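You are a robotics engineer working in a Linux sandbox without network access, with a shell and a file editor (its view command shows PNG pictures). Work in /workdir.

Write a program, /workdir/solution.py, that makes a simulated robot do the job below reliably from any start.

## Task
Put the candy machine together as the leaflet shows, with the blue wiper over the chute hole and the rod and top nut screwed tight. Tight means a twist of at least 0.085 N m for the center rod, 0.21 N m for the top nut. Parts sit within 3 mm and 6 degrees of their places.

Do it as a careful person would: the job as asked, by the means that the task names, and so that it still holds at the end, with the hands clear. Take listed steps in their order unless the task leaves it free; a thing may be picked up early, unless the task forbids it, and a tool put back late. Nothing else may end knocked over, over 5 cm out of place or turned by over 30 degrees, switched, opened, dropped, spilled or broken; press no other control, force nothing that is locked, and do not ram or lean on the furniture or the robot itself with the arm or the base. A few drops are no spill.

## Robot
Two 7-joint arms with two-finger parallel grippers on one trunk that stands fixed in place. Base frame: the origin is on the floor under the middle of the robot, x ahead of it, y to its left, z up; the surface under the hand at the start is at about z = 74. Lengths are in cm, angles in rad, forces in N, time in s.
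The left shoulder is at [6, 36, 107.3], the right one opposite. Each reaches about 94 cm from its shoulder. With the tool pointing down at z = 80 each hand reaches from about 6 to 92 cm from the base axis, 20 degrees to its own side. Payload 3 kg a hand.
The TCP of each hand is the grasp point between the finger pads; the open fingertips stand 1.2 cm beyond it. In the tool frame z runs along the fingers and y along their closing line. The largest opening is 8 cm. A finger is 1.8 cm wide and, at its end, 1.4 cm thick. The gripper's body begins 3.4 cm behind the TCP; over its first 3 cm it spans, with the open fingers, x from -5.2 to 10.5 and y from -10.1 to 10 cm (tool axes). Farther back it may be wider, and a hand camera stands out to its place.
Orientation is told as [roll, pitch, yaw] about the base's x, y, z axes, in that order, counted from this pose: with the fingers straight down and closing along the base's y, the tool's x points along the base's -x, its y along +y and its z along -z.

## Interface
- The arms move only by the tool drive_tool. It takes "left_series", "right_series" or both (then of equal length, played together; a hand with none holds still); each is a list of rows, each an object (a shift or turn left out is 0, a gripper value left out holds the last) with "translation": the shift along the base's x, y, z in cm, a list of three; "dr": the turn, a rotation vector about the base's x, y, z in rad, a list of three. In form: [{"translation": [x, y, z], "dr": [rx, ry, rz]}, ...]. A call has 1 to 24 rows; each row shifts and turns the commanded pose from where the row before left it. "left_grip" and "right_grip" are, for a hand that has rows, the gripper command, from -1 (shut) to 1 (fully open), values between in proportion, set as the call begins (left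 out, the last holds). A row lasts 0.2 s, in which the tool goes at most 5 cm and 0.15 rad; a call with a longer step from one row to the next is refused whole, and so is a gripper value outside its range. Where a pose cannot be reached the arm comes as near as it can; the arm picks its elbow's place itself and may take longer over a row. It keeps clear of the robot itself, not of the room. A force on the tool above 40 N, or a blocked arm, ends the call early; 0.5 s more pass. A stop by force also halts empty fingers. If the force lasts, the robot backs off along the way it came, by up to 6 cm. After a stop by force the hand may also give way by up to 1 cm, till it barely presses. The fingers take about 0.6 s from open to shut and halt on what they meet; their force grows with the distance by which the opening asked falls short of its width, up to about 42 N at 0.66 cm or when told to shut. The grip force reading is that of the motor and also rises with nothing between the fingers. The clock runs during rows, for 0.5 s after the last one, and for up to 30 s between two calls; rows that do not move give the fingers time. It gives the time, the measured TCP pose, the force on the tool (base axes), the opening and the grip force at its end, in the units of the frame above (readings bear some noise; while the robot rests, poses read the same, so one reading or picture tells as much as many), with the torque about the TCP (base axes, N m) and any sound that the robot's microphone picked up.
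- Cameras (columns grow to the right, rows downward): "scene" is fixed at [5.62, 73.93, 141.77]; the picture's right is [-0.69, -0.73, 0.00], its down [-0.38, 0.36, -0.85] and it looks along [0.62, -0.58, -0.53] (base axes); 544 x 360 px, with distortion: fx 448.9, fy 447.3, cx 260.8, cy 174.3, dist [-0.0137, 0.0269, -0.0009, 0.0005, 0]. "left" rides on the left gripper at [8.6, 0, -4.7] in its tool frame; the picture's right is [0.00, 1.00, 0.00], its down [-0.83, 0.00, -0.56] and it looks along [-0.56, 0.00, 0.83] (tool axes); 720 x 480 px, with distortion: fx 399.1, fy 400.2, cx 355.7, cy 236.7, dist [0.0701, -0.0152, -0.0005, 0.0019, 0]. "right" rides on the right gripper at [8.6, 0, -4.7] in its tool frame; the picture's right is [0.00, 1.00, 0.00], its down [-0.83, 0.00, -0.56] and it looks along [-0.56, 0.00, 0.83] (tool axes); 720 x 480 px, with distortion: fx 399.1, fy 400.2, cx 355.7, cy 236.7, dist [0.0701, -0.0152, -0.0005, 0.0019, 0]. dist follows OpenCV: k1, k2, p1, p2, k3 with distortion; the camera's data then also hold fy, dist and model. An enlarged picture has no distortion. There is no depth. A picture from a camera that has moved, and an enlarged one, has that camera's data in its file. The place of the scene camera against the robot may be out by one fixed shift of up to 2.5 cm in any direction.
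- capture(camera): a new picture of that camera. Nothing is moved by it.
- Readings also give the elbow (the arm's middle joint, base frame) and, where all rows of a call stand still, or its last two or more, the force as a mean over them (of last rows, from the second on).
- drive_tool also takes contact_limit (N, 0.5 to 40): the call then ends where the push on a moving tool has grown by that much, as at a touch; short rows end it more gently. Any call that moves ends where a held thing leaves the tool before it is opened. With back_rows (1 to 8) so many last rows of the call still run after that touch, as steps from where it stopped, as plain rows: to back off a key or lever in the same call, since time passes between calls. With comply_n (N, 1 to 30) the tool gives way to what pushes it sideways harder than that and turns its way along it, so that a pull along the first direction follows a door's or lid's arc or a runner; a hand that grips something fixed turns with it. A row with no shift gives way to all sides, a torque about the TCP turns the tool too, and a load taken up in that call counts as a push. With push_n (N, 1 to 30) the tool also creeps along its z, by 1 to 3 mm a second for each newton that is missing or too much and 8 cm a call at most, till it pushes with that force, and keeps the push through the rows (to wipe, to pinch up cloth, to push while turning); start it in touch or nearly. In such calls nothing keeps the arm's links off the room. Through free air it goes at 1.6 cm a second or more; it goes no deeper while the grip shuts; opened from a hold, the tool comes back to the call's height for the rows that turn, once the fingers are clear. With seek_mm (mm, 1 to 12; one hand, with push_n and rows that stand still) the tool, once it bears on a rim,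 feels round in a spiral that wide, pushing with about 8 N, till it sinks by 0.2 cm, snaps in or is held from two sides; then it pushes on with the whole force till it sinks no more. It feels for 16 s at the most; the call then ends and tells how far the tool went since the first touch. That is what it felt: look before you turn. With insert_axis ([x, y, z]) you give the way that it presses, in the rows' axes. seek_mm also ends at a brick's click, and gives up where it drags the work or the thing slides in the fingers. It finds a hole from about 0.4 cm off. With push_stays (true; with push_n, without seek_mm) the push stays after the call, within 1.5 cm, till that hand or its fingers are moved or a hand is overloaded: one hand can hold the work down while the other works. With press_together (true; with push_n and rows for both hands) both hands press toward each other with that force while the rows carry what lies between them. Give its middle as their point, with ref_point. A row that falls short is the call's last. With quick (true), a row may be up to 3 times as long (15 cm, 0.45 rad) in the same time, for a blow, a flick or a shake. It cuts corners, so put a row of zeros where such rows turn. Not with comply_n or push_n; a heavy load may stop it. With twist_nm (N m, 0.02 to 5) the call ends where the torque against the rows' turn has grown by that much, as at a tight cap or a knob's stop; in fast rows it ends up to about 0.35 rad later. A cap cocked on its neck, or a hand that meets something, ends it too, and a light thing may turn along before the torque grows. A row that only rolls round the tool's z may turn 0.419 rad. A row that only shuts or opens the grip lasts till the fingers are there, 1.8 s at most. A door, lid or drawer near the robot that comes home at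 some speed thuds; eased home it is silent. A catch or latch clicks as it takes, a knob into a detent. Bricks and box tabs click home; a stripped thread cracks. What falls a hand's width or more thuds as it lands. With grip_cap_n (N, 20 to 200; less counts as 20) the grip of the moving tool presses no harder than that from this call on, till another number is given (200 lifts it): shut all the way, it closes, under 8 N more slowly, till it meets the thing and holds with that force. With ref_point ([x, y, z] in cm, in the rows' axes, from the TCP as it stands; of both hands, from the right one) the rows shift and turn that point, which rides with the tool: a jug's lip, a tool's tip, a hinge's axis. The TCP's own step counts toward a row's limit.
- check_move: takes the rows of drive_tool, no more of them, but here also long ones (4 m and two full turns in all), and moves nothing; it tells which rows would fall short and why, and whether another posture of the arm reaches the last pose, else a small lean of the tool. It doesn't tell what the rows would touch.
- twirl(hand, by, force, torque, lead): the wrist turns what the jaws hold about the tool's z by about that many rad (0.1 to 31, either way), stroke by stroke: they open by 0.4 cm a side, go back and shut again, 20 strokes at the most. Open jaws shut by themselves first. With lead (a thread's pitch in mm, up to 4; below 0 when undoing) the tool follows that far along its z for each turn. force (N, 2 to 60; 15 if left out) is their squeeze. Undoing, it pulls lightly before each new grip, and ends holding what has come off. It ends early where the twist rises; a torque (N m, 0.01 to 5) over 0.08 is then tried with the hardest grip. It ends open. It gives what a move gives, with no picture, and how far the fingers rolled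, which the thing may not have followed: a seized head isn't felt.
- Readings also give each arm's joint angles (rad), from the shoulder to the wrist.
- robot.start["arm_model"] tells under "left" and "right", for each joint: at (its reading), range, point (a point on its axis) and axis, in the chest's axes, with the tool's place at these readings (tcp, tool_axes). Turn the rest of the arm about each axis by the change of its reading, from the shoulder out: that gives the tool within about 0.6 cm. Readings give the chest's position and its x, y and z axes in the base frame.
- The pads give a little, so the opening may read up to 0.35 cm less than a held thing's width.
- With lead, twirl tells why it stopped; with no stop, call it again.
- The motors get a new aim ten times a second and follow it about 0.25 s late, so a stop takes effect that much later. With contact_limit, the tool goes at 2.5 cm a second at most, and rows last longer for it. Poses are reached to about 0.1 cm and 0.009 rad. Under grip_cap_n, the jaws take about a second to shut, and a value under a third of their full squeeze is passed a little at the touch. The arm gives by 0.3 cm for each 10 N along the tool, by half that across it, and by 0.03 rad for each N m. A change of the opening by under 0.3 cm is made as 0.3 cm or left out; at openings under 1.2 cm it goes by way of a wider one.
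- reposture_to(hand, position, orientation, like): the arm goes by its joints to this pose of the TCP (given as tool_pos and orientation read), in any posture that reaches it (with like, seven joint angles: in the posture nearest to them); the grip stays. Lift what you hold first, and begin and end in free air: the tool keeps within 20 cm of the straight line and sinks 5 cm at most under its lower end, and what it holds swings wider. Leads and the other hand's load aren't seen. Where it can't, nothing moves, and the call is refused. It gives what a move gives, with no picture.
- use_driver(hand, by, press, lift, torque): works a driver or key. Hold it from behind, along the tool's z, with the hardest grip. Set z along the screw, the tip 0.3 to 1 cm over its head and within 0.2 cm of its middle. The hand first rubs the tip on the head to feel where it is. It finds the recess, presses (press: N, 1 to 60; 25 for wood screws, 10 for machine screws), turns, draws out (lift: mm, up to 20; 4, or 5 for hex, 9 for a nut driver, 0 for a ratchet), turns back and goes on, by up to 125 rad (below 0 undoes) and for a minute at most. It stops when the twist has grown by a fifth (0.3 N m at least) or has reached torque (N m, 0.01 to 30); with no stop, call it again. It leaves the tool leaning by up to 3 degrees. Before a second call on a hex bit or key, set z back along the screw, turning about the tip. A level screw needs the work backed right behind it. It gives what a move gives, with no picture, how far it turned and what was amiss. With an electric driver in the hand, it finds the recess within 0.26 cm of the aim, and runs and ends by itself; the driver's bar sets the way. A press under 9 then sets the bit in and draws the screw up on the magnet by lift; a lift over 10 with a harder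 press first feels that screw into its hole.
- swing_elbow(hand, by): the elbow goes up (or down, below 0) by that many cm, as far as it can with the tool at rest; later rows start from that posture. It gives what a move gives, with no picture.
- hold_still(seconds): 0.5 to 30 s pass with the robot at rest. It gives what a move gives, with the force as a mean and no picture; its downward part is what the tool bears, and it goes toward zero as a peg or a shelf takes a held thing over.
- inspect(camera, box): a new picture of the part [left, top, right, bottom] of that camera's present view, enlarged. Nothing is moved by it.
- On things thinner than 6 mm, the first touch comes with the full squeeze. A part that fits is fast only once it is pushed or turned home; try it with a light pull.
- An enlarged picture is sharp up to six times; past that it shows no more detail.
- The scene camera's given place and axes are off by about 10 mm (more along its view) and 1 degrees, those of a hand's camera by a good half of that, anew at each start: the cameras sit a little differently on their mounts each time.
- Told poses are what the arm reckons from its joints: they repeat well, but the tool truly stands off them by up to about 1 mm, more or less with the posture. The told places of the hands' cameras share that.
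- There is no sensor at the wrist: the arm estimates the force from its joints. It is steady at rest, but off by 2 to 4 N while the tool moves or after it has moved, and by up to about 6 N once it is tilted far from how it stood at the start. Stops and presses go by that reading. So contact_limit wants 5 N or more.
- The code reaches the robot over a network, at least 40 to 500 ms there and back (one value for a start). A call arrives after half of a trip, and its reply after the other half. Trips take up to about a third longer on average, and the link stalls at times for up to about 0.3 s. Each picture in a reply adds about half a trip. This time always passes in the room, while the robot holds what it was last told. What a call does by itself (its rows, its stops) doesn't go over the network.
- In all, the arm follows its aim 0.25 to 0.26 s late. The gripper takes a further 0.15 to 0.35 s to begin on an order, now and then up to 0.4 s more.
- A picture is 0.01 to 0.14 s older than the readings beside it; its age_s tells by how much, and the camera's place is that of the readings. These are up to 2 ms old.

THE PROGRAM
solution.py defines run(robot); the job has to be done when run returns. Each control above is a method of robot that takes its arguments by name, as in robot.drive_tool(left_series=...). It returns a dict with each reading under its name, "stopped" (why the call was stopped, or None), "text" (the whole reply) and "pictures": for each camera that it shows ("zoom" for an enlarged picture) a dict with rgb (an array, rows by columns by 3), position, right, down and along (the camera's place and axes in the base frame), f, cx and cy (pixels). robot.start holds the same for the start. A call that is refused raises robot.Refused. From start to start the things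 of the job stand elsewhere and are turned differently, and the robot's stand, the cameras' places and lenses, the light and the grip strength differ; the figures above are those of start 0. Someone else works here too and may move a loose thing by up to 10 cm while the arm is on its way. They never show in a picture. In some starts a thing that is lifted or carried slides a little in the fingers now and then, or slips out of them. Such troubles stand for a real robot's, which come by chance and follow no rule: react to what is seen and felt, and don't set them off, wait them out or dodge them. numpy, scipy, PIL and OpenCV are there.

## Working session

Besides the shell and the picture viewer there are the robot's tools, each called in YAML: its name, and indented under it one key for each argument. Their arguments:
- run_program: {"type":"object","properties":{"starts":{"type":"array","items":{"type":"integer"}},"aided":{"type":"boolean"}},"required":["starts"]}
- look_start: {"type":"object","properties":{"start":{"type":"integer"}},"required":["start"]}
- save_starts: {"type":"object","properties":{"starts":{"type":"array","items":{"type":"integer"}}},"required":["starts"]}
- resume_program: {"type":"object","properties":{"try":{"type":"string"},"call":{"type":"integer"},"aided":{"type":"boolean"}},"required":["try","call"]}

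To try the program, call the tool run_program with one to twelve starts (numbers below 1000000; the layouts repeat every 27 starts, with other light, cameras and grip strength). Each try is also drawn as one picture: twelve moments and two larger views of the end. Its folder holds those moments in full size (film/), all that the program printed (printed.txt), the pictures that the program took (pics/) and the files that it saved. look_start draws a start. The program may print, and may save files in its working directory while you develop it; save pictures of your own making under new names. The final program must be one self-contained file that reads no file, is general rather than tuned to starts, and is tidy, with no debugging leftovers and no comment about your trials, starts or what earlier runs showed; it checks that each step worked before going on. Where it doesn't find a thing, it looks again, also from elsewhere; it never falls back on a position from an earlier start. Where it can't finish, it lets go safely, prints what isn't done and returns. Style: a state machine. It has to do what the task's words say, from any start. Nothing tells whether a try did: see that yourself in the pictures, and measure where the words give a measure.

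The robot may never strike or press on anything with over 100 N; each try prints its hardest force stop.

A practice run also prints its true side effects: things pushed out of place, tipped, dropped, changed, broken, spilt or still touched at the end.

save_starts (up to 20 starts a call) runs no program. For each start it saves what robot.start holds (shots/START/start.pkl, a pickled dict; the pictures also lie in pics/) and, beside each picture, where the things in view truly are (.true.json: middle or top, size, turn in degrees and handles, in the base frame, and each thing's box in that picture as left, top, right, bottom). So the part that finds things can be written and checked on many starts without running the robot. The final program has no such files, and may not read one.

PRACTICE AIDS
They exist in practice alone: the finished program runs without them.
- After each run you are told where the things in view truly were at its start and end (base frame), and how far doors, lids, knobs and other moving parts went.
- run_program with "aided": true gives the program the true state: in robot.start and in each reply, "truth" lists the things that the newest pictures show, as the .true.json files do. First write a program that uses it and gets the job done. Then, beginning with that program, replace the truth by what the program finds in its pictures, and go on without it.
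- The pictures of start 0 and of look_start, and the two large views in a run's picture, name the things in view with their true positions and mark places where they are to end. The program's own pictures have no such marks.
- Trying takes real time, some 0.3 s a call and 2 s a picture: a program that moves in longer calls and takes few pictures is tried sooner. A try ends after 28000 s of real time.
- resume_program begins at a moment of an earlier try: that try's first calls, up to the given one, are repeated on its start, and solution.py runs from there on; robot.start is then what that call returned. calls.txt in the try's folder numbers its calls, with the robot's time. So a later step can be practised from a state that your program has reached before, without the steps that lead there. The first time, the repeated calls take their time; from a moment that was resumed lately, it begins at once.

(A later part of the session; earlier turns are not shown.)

run_program:
  starts: [1000,1001,1002,1003,1004,1005,1006,1007,1008,1009,1010,1011]

```text
start 1000: the program ran to its end; ended at 1130 s after 667 calls; force stops 0; side effects: none; picture: runs/046_start1000/film.png
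truly, at the start (base frame, cm): drive gear middle [37.9, -44.6, 76.0], turned -150.0 degrees; portion wheel middle [46.9, -53.5, 76.1], turned 93.0 degrees; wiper middle [26.7, -63.3, 75.8], turned -41.0 degrees; globe middle [87.2, -8.7, 80.5], turned 85.0 degrees; globe lid middle [69.4, -18.8, 75.7], turned -92.0 degrees; catch dish middle [81.9, -26.9, 75.9], turned -79.0 degrees; center rod middle [35.4, -67.9, 80.3], turned -50.0 degrees; top nut middle [33.5, -71.7, 76.0], turned 102.0 degrees; candy machine handle middle [58.3, -46.4, 78.1], turned to -720.0 degrees (shut -720.0, open 720.0); wheel board middle [40.7, -57.0, 75.1], turned -140.0 degrees; candy machine base middle [60.8, -39.3, 80.5], turned -135.0 degrees; candy machine leaflet middle [77.2, -55.5, 87.3], turned -133.0 degrees
truly, at the end (base frame, cm): portion wheel middle [63.2, -41.5, 83.0], turned -16.0 degrees; wiper middle [62.0, -40.5, 85.1], turned -135.0 degrees; globe middle [87.2, -8.7, 80.5], turned 85.0 degrees; globe lid middle [69.4, -18.8, 75.7], turned -92.0 degrees; catch dish middle [81.9, -26.9, 75.9], turned -79.0 degrees; center rod middle [35.4, -67.9, 80.3], turned -50.0 degrees; top nut middle [33.5, -71.7, 76.0], turned 102.0 degrees; candy machine base middle [60.8, -39.3, 80.5], turned -135.0 degrees; candy machine handle middle [58.3, -46.4, 78.1], turned to -720.0 degrees (shut -720.0, open 720.0); candy machine leaflet middle [77.2, -55.5, 87.3], turned -133.0 degrees
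truly, parts that move: candy machine handle turns from -720 (shut) to 720 (open) degrees: -720 at the start, -720 to -720 on the way, -720 at the end
pick: the rod is no longer where it was
pick: the rod is no longer where it was
pick: the rod is no longer where it was
pick: the rod is no longer where it was
pick: the rod is no longer where it was
pick: the rod is no longer where it was
pick: the rod is no longer where it was
pick: the rod is no longer where it was
pick: the rod is no longer where it was
pick: the rod is no longer where it was
pick: the rod is no longer where it was
not done: the rod is not in its place
not done: the globe is not in its place
not done: the lid is not in its place
not done: the nut is not in its place
not done: the dish is not in its place

start 1001: the program ran to its end; ended at 3933 s after 1681 calls; force stops 0; side effects: candy dish on the floor; picture: runs/046_start1001/film.png
truly, at the start (base frame, cm): drive gear middle [81.4, -18.1, 75.9], turned -108.0 degrees; portion wheel middle [58.2, -5.0, 75.9], turned 99.0 degrees; wiper middle [67.6, -27.1, 75.8], turned -19.0 degrees; globe middle [76.2, 49.1, 80.5], turned 115.0 degrees; globe lid middle [75.7, 28.7, 75.7], turned 142.0 degrees; catch dish middle [61.6, 30.9, 75.9], turned -98.0 degrees; center rod middle [74.8, -27.3, 80.3], turned 0.0 degrees; top nut middle [84.2, -1.5, 75.1], turned 101.0 degrees; candy machine base middle [70.8, 10.2, 80.5], turned -90.0 degrees; candy machine handle middle [74.0, 3.4, 78.1], turned to -720.0 degrees (shut -720.0, open 720.0)
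truly, at the end (base frame, cm): drive gear middle [74.0, 10.2, 82.4], turned -91.0 degrees; portion wheel middle [74.0, 10.3, 83.0], turned 89.0 degrees; wiper middle [72.5, 10.3, 85.1], turned -90.0 degrees; globe middle [74.1, 10.3, 89.2], turned 84.0 degrees; globe lid middle [74.1, 10.3, 95.0], turned -16.0 degrees; center rod middle [74.0, 10.2, 91.5], turned 148.0 degrees; top nut middle [74.0, 10.2, 96.9], turned 50.0 degrees; globe board middle [68.8, 41.0, 74.4], turned -94.0 degrees
truly, parts that move: candy machine handle turns from -720 (shut) to 720 (open) degrees: -720 at the start, -720 to -720 on the way, -720 at the end
pass_over: the nut slipped out of the fingers
fit: the dish slipped out of the fingers
bring_out: no grasp suits the dish
bring_out: no grasp suits the dish
bring_out: no grasp suits the dish
bring_out: the dish is no longer where it was
bring_out: the dish is no longer where it was
bring_out: no grasp suits the dish
bring_out: no grasp suits the dish
find: the dish is nowhere to be seen
not done: the dish is not in its place

start 1002: the program ran to its end; ended at 1240 s after 772 calls; force stops 0; side effects: none; picture: runs/046_start1002/film.png
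truly, at the start (base frame, cm): drive gear middle [78.4, -11.9, 76.3], turned 47.0 degrees; portion wheel middle [64.6, -9.0, 76.1], turned 79.0 degrees; wiper middle [68.5, -37.8, 75.5], turned -90.0 degrees; globe middle [65.9, 41.2, 80.5], turned -18.0 degrees; globe lid middle [80.6, 30.4, 75.7], turned -38.0 degrees; catch dish middle [65.6, 21.1, 75.9], turned 172.0 degrees; center rod middle [79.2, -31.6, 80.3], turned 3.0 degrees; top nut middle [86.1, -36.8, 75.1], turned -162.0 degrees; candy machine base middle [75.8, 5.2, 80.5], turned -90.0 degrees; globe board middle [74.4, 33.7, 74.4], turned -93.0 degrees; wheel board middle [73.7, -20.8, 75.1], turned -87.0 degrees; candy machine handle middle [79.0, -1.6, 78.1], turned to -720.0 degrees (shut -720.0, open 720.0); candy machine leaflet middle [97.7, 6.5, 87.3], turned -88.0 degrees
truly, at the end (base frame, cm): portion wheel middle [79.0, 5.2, 83.0], turned 91.0 degrees; wiper middle [77.5, 5.1, 85.1], turned -90.0 degrees; globe middle [79.1, 5.1, 89.2], turned 177.0 degrees; globe lid middle [79.0, 5.1, 95.0], turned 21.0 degrees; catch dish middle [69.7, 5.2, 76.0], turned 162.0 degrees; center rod middle [79.0, 5.2, 91.5], turned 115.0 degrees; top nut middle [79.0, 5.2, 96.9], turned 146.0 degrees; globe board middle [74.4, 33.7, 74.4], turned -93.0 degrees
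truly, parts that move: candy machine handle turns from -720 (shut) to 720 (open) degrees: -720 at the start, -720 to -720 on the way, -720 at the end

start 1003: the program ran to its end; ended at 1206 s after 745 calls; force stops 0; side effects: none; picture: runs/046_start1003/film.png
truly, at the start (base frame, cm): drive gear middle [78.2, -3.8, 76.1], turned 24.0 degrees; portion wheel middle [75.2, -18.9, 76.1], turned -20.0 degrees; wiper middle [62.8, -31.8, 75.8], turned -101.0 degrees; globe middle [81.1, 47.4, 80.4], turned -37.0 degrees; globe lid middle [74.5, 22.8, 75.7], turned 155.0 degrees; catch dish middle [58.1, 36.8, 75.7], turned -107.0 degrees; center rod middle [76.2, -28.1, 80.3], turned 9.0 degrees; top nut middle [61.4, -10.9, 76.0], turned -37.0 degrees; candy machine base middle [70.8, 10.2, 80.5], turned -90.0 degrees; candy machine handle middle [74.0, 3.4, 78.1], turned to -720.0 degrees (shut -720.0, open 720.0); candy machine leaflet middle [93.7, -0.5, 87.3], turned -90.0 degrees; globe board middle [69.1, 38.4, 74.4], turned -96.0 degrees; wheel board middle [69.6, -18.0, 75.1], turned -81.0 degrees
truly, at the end (base frame, cm): portion wheel middle [74.0, 10.2, 83.0], turned 90.0 degrees; wiper middle [72.5, 10.3, 85.1], turned -92.0 degrees; globe middle [74.0, 10.2, 89.2], turned -49.0 degrees; globe lid middle [74.0, 10.2, 95.0], turned 179.0 degrees; catch dish middle [64.6, 10.3, 76.0], turned 101.0 degrees; center rod middle [74.0, 10.2, 91.5], turned 142.0 degrees; top nut middle [74.0, 10.2, 96.9], turned 115.0 degrees; globe board middle [69.1, 38.4, 74.4], turned -96.0 degrees
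truly, parts that move: candy machine handle turns from -720 (shut) to 720 (open) degrees: -720 at the start, -720 to -720 on the way, -720 at the end

start 1004: the program ran to its end; ended at 1454 s after 780 calls; force stops 0; side effects: none; picture: runs/046_start1004/film.png
truly, at the start (base frame, cm): drive gear middle [58.4, -6.5, 76.3], turned 111.0 degrees; portion wheel middle [75.8, -17.0, 76.1], turned 104.0 degrees; wiper middle [63.3, -38.8, 75.4], turned 17.0 degrees; globe middle [68.4, 47.8, 80.5], turned -26.0 degrees; globe lid middle [76.0, 17.5, 75.6], turned -178.0 degrees; catch dish middle [66.3, 28.9, 75.9], turned 28.0 degrees; center rod middle [71.8, -32.7, 80.3], turned -2.0 degrees; top nut middle [81.0, -29.3, 75.1], turned 103.0 degrees; candy machine base middle [70.8, 5.2, 80.5], turned -90.0 degrees; candy machine handle middle [74.0, -1.6, 78.1], turned to -720.0 degrees (shut -720.0, open 720.0); wheel board middle [67.2, -21.6, 75.1], turned -92.0 degrees; globe board middle [72.1, 33.4, 74.4], turned -89.0 degrees
truly, at the end (base frame, cm): drive gear middle [74.1, 5.2, 82.4], turned -151.0 degrees; portion wheel middle [74.2, 5.2, 83.0], turned -151.0 degrees; wiper middle [72.6, 5.3, 85.1], turned -92.0 degrees; globe middle [74.2, 5.3, 89.2], turned 179.0 degrees; globe lid middle [74.1, 5.3, 95.0], turned 173.0 degrees; catch dish middle [64.7, 5.6, 76.0], turned 138.0 degrees; center rod middle [74.1, 5.2, 91.5], turned 143.0 degrees; top nut middle [74.1, 5.2, 96.9], turned 6.0 degrees; globe board middle [72.1, 33.4, 74.4], turned -89.0 degrees; wheel board middle [67.2, -21.6, 75.1], turned -92.0 degrees
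truly, parts that move: candy machine handle turns from -720 (shut) to 720 (open) degrees: -720 at the start, -720 to -720 on the way, -720 at the end
pick: the wiper is no longer where it was

start 1005: the program ran to its end; ended at 1613 s after 961 calls; force stops 0; side effects: none; picture: runs/046_start1005/film.png
truly, at the start (base frame, cm): drive gear middle [74.6, -41.9, 75.9], turned 81.0 degrees; portion wheel middle [77.2, -18.8, 76.1], turned 21.0 degrees; wiper middle [63.0, -41.5, 75.6], turned -178.0 degrees; globe middle [83.6, 32.8, 80.2], turned 166.0 degrees; globe lid middle [80.4, 15.1, 75.7], turned -75.0 degrees; catch dish middle [69.6, 12.9, 75.9], turned -103.0 degrees; center rod middle [77.7, -35.1, 80.3], turned 9.0 degrees; top nut middle [82.0, -35.2, 76.0], turned 74.0 degrees; candy machine base middle [75.8, 0.2, 80.5], turned -90.0 degrees; candy machine handle middle [79.0, -6.6, 78.1], turned to -720.0 degrees (shut -720.0, open 720.0); globe board middle [71.9, 24.6, 74.4], turned -85.0 degrees; candy machine leaflet middle [97.4, -7.6, 87.3], turned -92.0 degrees; wheel board middle [71.0, -25.0, 75.1], turned -81.0 degrees
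truly, at the end (base frame, cm): drive gear middle [79.0, 0.4, 82.4], turned -149.0 degrees; portion wheel middle [79.0, 0.4, 83.0], turned 151.0 degrees; wiper middle [77.4, 0.4, 85.1], turned -91.0 degrees; globe middle [79.0, 0.3, 89.2], turned 96.0 degrees; globe lid middle [79.0, 0.3, 95.0], turned -46.0 degrees; catch dish middle [69.6, 0.4, 76.0], turned -1.0 degrees; center rod middle [79.0, 0.3, 91.5], turned 174.0 degrees; top nut middle [79.0, 0.3, 96.9], turned -8.0 degrees; wheel board middle [71.0, -25.0, 75.1], turned -81.0 degrees; globe board middle [71.9, 24.6, 74.4], turned -85.0 degrees
truly, parts that move: candy machine handle turns from -720 (shut) to 720 (open) degrees: -720 at the start, -720 to -720 on the way, -720 at the end
pick: the wheel is no longer where it was
check: the dish is 0.23 cm beside its seat, 0.33 cm above it and 7 degrees off

start 1006: the program ran to its end; ended at 2475 s after 1116 calls; force stops 1, the hardest at 75 N; side effects: candy knob on the floor; picture: runs/046_start1006/film.png
truly, at the start (base frame, cm): drive gear middle [85.2, -28.0, 76.2], turned 3.0 degrees; portion wheel middle [81.7, -11.1, 76.1], turned -19.0 degrees; wiper middle [71.0, -35.1, 75.8], turned 127.0 degrees; globe middle [70.1, 39.9, 80.5], turned 81.0 degrees; globe lid middle [79.6, 24.8, 75.7], turned -58.0 degrees; catch dish middle [83.2, 33.4, 75.9], turned 136.0 degrees; center rod middle [79.8, -33.9, 80.3], turned 3.0 degrees; top nut middle [69.6, -17.7, 76.0], turned 174.0 degrees; candy machine base middle [75.8, 5.2, 80.5], turned -90.0 degrees; globe board middle [74.0, 33.3, 74.4], turned -101.0 degrees; wheel board middle [74.3, -23.1, 75.1], turned -87.0 degrees; candy machine handle middle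 [79.0, -1.6, 78.1], turned to -720.0 degrees (shut -720.0, open 720.0)
truly, at the end (base frame, cm): portion wheel middle [79.1, 5.1, 83.0], turned 33.0 degrees; wiper middle [77.6, 5.2, 85.1], turned -90.0 degrees; globe middle [79.1, 5.2, 89.2], turned -66.0 degrees; globe lid middle [79.0, 5.2, 95.0], turned 157.0 degrees; catch dish middle [83.2, 33.4, 75.9], turned 136.0 degrees; center rod middle [79.1, 5.2, 91.5], turned 135.0 degrees; top nut middle [40.8, 46.3, 1.3], turned 96.0 degrees; globe board middle [74.0, 33.3, 74.4], turned -101.0 degrees; wheel board middle [74.3, -23.1, 75.1], turned -87.0 degrees
truly, parts that move: candy machine handle turns from -720 (shut) to 720 (open) degrees: -720 at the start, -720 to -720 on the way, -720 at the end
pick: the nut slipped out of the fingers
fit: the nut slipped out of the fingers
find: the right hand was stopped on its way: stopped in row 6 (right hand): the force on the tool passed its limit at 75 N (the readings are from after the stop); the commanded pose is now the measured one
find: the nut is nowhere to be seen
find: the nut is nowhere to be seen
not done: the nut is not in its place
not done: the dish is not in its place

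start 1007: the program ran to its end; ended at 1343 s after 814 calls; force stops 0; side effects: none; picture: runs/046_start1007/film.png
truly, at the start (base frame, cm): drive gear middle [76.9, -28.2, 76.3], turned -137.0 degrees; portion wheel middle [78.5, -14.1, 76.1], turned 177.0 degrees; wiper middle [64.9, -37.0, 75.8], turned -17.0 degrees; globe middle [72.6, 47.9, 80.5], turned 94.0 degrees; globe lid middle [81.0, 22.0, 75.7], turned 61.0 degrees; catch dish middle [69.1, 23.4, 75.9], turned -20.0 degrees; center rod middle [79.0, -34.1, 80.3], turned 2.0 degrees; top nut middle [86.2, -33.6, 75.1], turned -86.0 degrees; candy machine base middle [75.8, 5.2, 80.5], turned -90.0 degrees; candy machine handle middle [79.0, -1.6, 78.1], turned to -720.0 degrees (shut -720.0, open 720.0); wheel board middle [73.6, -23.3, 75.1], turned -88.0 degrees; globe board middle [76.2, 35.3, 74.4], turned -99.0 degrees
truly, at the end (base frame, cm): drive gear middle [79.1, 5.1, 82.4], turned -29.0 degrees; portion wheel middle [79.1, 5.2, 83.0], turned -149.0 degrees; wiper middle [77.5, 5.2, 85.1], turned -92.0 degrees; globe middle [79.1, 5.1, 89.2], turned -33.0 degrees; globe lid middle [79.1, 5.1, 95.0], turned 94.0 degrees; catch dish middle [69.7, 5.1, 76.0], turned 96.0 degrees; center rod middle [79.1, 5.2, 91.5], turned 142.0 degrees; top nut middle [79.1, 5.2, 96.9], turned -107.0 degrees; globe board middle [76.2, 35.3, 74.4], turned -99.0 degrees; wheel board middle [73.8, -23.1, 75.2], turned -87.0 degrees
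truly, parts that move: candy machine handle turns from -720 (shut) to 720 (open) degrees: -720 at the start, -720 to -720 on the way, -720 at the end
fit: the wiper slipped out of the fingers

start 1008: the program ran to its end; ended at 1162 s after 711 calls; force stops 0; side effects: none; picture: runs/046_start1008/film.png
truly, at the start (base frame, cm): drive gear middle [58.1, -29.1, 76.1], turned 34.0 degrees; portion wheel middle [74.0, -17.5, 76.1], turned -21.0 degrees; wiper middle [69.7, -39.7, 75.8], turned -26.0 degrees; globe middle [76.1, 44.5, 80.4], turned -153.0 degrees; globe lid middle [63.0, 39.3, 75.7], turned 87.0 degrees; catch dish middle [70.3, 14.5, 75.9], turned -47.0 degrees; center rod middle [76.4, -38.0, 80.3], turned 13.0 degrees; top nut middle [71.4, -30.2, 76.0], turned -121.0 degrees; wheel board middle [69.0, -28.4, 75.1], turned -77.0 degrees; candy machine base middle [70.8, 0.2, 80.5], turned -90.0 degrees; globe board middle [71.6, 28.9, 74.4], turned -85.0 degrees; candy machine handle middle [74.0, -6.6, 78.1], turned to -720.0 degrees (shut -720.0, open 720.0); candy machine leaflet middle [94.6, 0.2, 87.3], turned -90.0 degrees
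truly, at the end (base frame, cm): drive gear middle [74.0, 0.2, 82.4], turned 150.0 degrees; portion wheel middle [74.0, 0.2, 83.0], turned -150.0 degrees; wiper middle [72.5, 0.2, 85.1], turned -89.0 degrees; globe middle [74.0, 0.2, 89.2], turned 123.0 degrees; globe lid middle [74.1, 0.2, 95.0], turned -75.0 degrees; catch dish middle [64.7, 0.3, 76.0], turned 68.0 degrees; center rod middle [74.1, 0.2, 91.5], turned 99.0 degrees; top nut middle [74.1, 0.2, 96.9], turned -132.0 degrees; wheel board middle [69.0, -28.4, 75.1], turned -77.0 degrees; globe board middle [71.6, 28.9, 74.4], turned -85.0 degrees
truly, parts that move: candy machine handle turns from -720 (shut) to 720 (open) degrees: -720 at the start, -720 to -720 on the way, -720 at the end

start 1009: the program ran to its end; ended at 1244 s after 749 calls; force stops 0; side effects: none; picture: runs/046_start1009/film.png
truly, at the start (base frame, cm): drive gear middle [61.0, -15.2, 76.3], turned -148.0 degrees; portion wheel middle [75.8, -14.9, 76.1], turned 141.0 degrees; wiper middle [63.2, -29.7, 75.8], turned 94.0 degrees; globe middle [75.0, 49.3, 80.5], turned 5.0 degrees; globe lid middle [75.7, 25.2, 75.7], turned 16.0 degrees; catch dish middle [66.4, 31.4, 75.9], turned 73.0 degrees; center rod middle [73.8, -28.9, 80.3], turned 2.0 degrees; top nut middle [59.9, -4.6, 76.0], turned 61.0 degrees; wheel board middle [68.5, -18.1, 75.1], turned -88.0 degrees; candy machine base middle [70.8, 10.2, 80.5], turned -90.0 degrees; candy machine handle middle [74.0, 3.4, 78.1], turned to -720.0 degrees (shut -720.0, open 720.0); globe board middle [68.8, 36.9, 74.4], turned -105.0 degrees
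truly, at the end (base frame, cm): drive gear middle [74.0, 10.2, 82.4], turned -31.0 degrees; portion wheel middle [74.0, 10.1, 83.0], turned -151.0 degrees; wiper middle [72.5, 10.2, 85.1], turned -91.0 degrees; globe middle [74.0, 10.2, 89.2], turned -84.0 degrees; globe lid middle [74.1, 10.2, 95.0], turned -130.0 degrees; catch dish middle [64.5, 10.2, 76.0], turned 180.0 degrees; center rod middle [74.0, 10.2, 91.5], turned 135.0 degrees; top nut middle [74.0, 10.2, 96.9], turned -139.0 degrees; globe board middle [68.8, 36.9, 74.4], turned -105.0 degrees; wheel board middle [68.5, -18.1, 75.1], turned -88.0 degrees
truly, parts that move: candy machine handle turns from -720 (shut) to 720 (open) degrees: -720 at the start, -720 to -720 on the way, -720 at the end
pick: the gear is no longer where it was

start 1010: the program ran to its end; ended at 1184 s after 691 calls; force stops 0; side effects: none; picture: runs/046_start1010/film.png
truly, at the start (base frame, cm): drive gear middle [78.0, -18.7, 76.0], turned -59.0 degrees; portion wheel middle [60.9, -13.2, 76.1], turned -11.0 degrees; wiper middle [58.6, -30.4, 75.6], turned -168.0 degrees; globe middle [61.6, 40.8, 80.5], turned -152.0 degrees; globe lid middle [79.7, 28.0, 75.6], turned -108.0 degrees; catch dish middle [71.3, 27.5, 75.9], turned -97.0 degrees; center rod middle [70.8, -26.7, 80.3], turned -7.0 degrees; top nut middle [69.6, -3.9, 76.0], turned -65.0 degrees; candy machine base middle [70.8, 10.2, 80.5], turned -90.0 degrees; candy machine handle middle [74.0, 3.4, 78.1], turned to -720.0 degrees (shut -720.0, open 720.0); globe board middle [69.4, 36.9, 74.4], turned -91.0 degrees; wheel board middle [67.1, -15.2, 75.1], turned -97.0 degrees; candy machine leaflet middle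 [94.6, 10.1, 87.3], turned -90.0 degrees
truly, at the end (base frame, cm): portion wheel middle [74.1, 10.0, 83.0], turned 149.0 degrees; wiper middle [72.5, 10.1, 85.1], turned -90.0 degrees; globe middle [73.9, 10.1, 89.2], turned -149.0 degrees; globe lid middle [74.0, 10.1, 95.0], turned -70.0 degrees; catch dish middle [64.6, 10.1, 76.0], turned 13.0 degrees; center rod middle [74.0, 10.1, 91.5], turned 110.0 degrees; top nut middle [74.0, 10.1, 96.9], turned 19.0 degrees; globe board middle [69.4, 36.9, 74.4], turned -91.0 degrees
truly, parts that move: candy machine handle turns from -720 (shut) to 720 (open) degrees: -720 at the start, -720 to -720 on the way, -720 at the end

start 1011: the program ran to its end; ended at 1301 s after 745 calls; force stops 0; side effects: none; picture: runs/046_start1011/film.png
truly, at the start (base frame, cm): drive gear middle [59.0, -21.3, 76.2], turned 88.0 degrees; portion wheel middle [77.6, -5.7, 76.1], turned -78.0 degrees; wiper middle [73.0, -20.8, 75.8], turned 47.0 degrees; globe middle [60.7, 52.7, 80.5], turned -173.0 degrees; globe lid middle [74.6, 30.9, 75.7], turned -147.0 degrees; catch dish middle [60.8, 24.5, 75.9], turned 130.0 degrees; center rod middle [74.5, -28.0, 80.3], turned 0.0 degrees; top nut middle [64.4, -5.0, 76.0], turned 163.0 degrees; candy machine base middle [70.8, 10.2, 80.5], turned -90.0 degrees; globe board middle [65.6, 37.7, 74.4], turned -90.0 degrees; candy machine handle middle [74.0, 3.4, 78.1], turned to -720.0 degrees (shut -720.0, open 720.0); wheel board middle [69.6, -16.9, 75.1], turned -90.0 degrees
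truly, at the end (base frame, cm): drive gear middle [74.0, 10.1, 82.4], turned 30.0 degrees; portion wheel middle [74.1, 10.1, 83.0], turned -30.0 degrees; wiper middle [72.5, 10.2, 85.1], turned -94.0 degrees; globe middle [73.9, 10.1, 89.2], turned -119.0 degrees; globe lid middle [74.0, 10.1, 95.0], turned 51.0 degrees; catch dish middle [64.7, 10.1, 76.0], turned 113.0 degrees; center rod middle [74.0, 10.1, 91.5], turned 124.0 degrees; top nut middle [74.0, 10.1, 96.9], turned -31.0 degrees; globe board middle [65.6, 37.7, 74.4], turned -90.0 degrees
truly, parts that move: candy machine handle turns from -720 (shut) to 720 (open) degrees: -720 at the start, -720 to -720 on the way, -720 at the end
pick: the lid slipped out of the fingers
```

```bash
cd /workdir && ls && wc -l src/*.py && ls runs | tail -15
```

```text
__pycache__
exp
pics
runs
shots
solution.py
src
src_019
src_022
src_023
src_024
src_031
src_033
src_034
src_044
src_046
start0
tools
   222 src/a_geometry.py
   185 src/b_models.py
   266 src/c_vision.py
   308 src/d_hand.py
   298 src/e_room.py
   277 src/f_plan.py
   197 src/g_find.py
   194 src/h_crew.py
   225 src/i_work.py
   176 src/j_job.py
  2348 total
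043_start200
044_start211
045_start208
046_start1000
046_start1001
046_start1002
046_start1003
046_start1004
046_start1005
046_start1006
046_start1007
046_start1008
046_start1009
046_start1010
046_start1011
```

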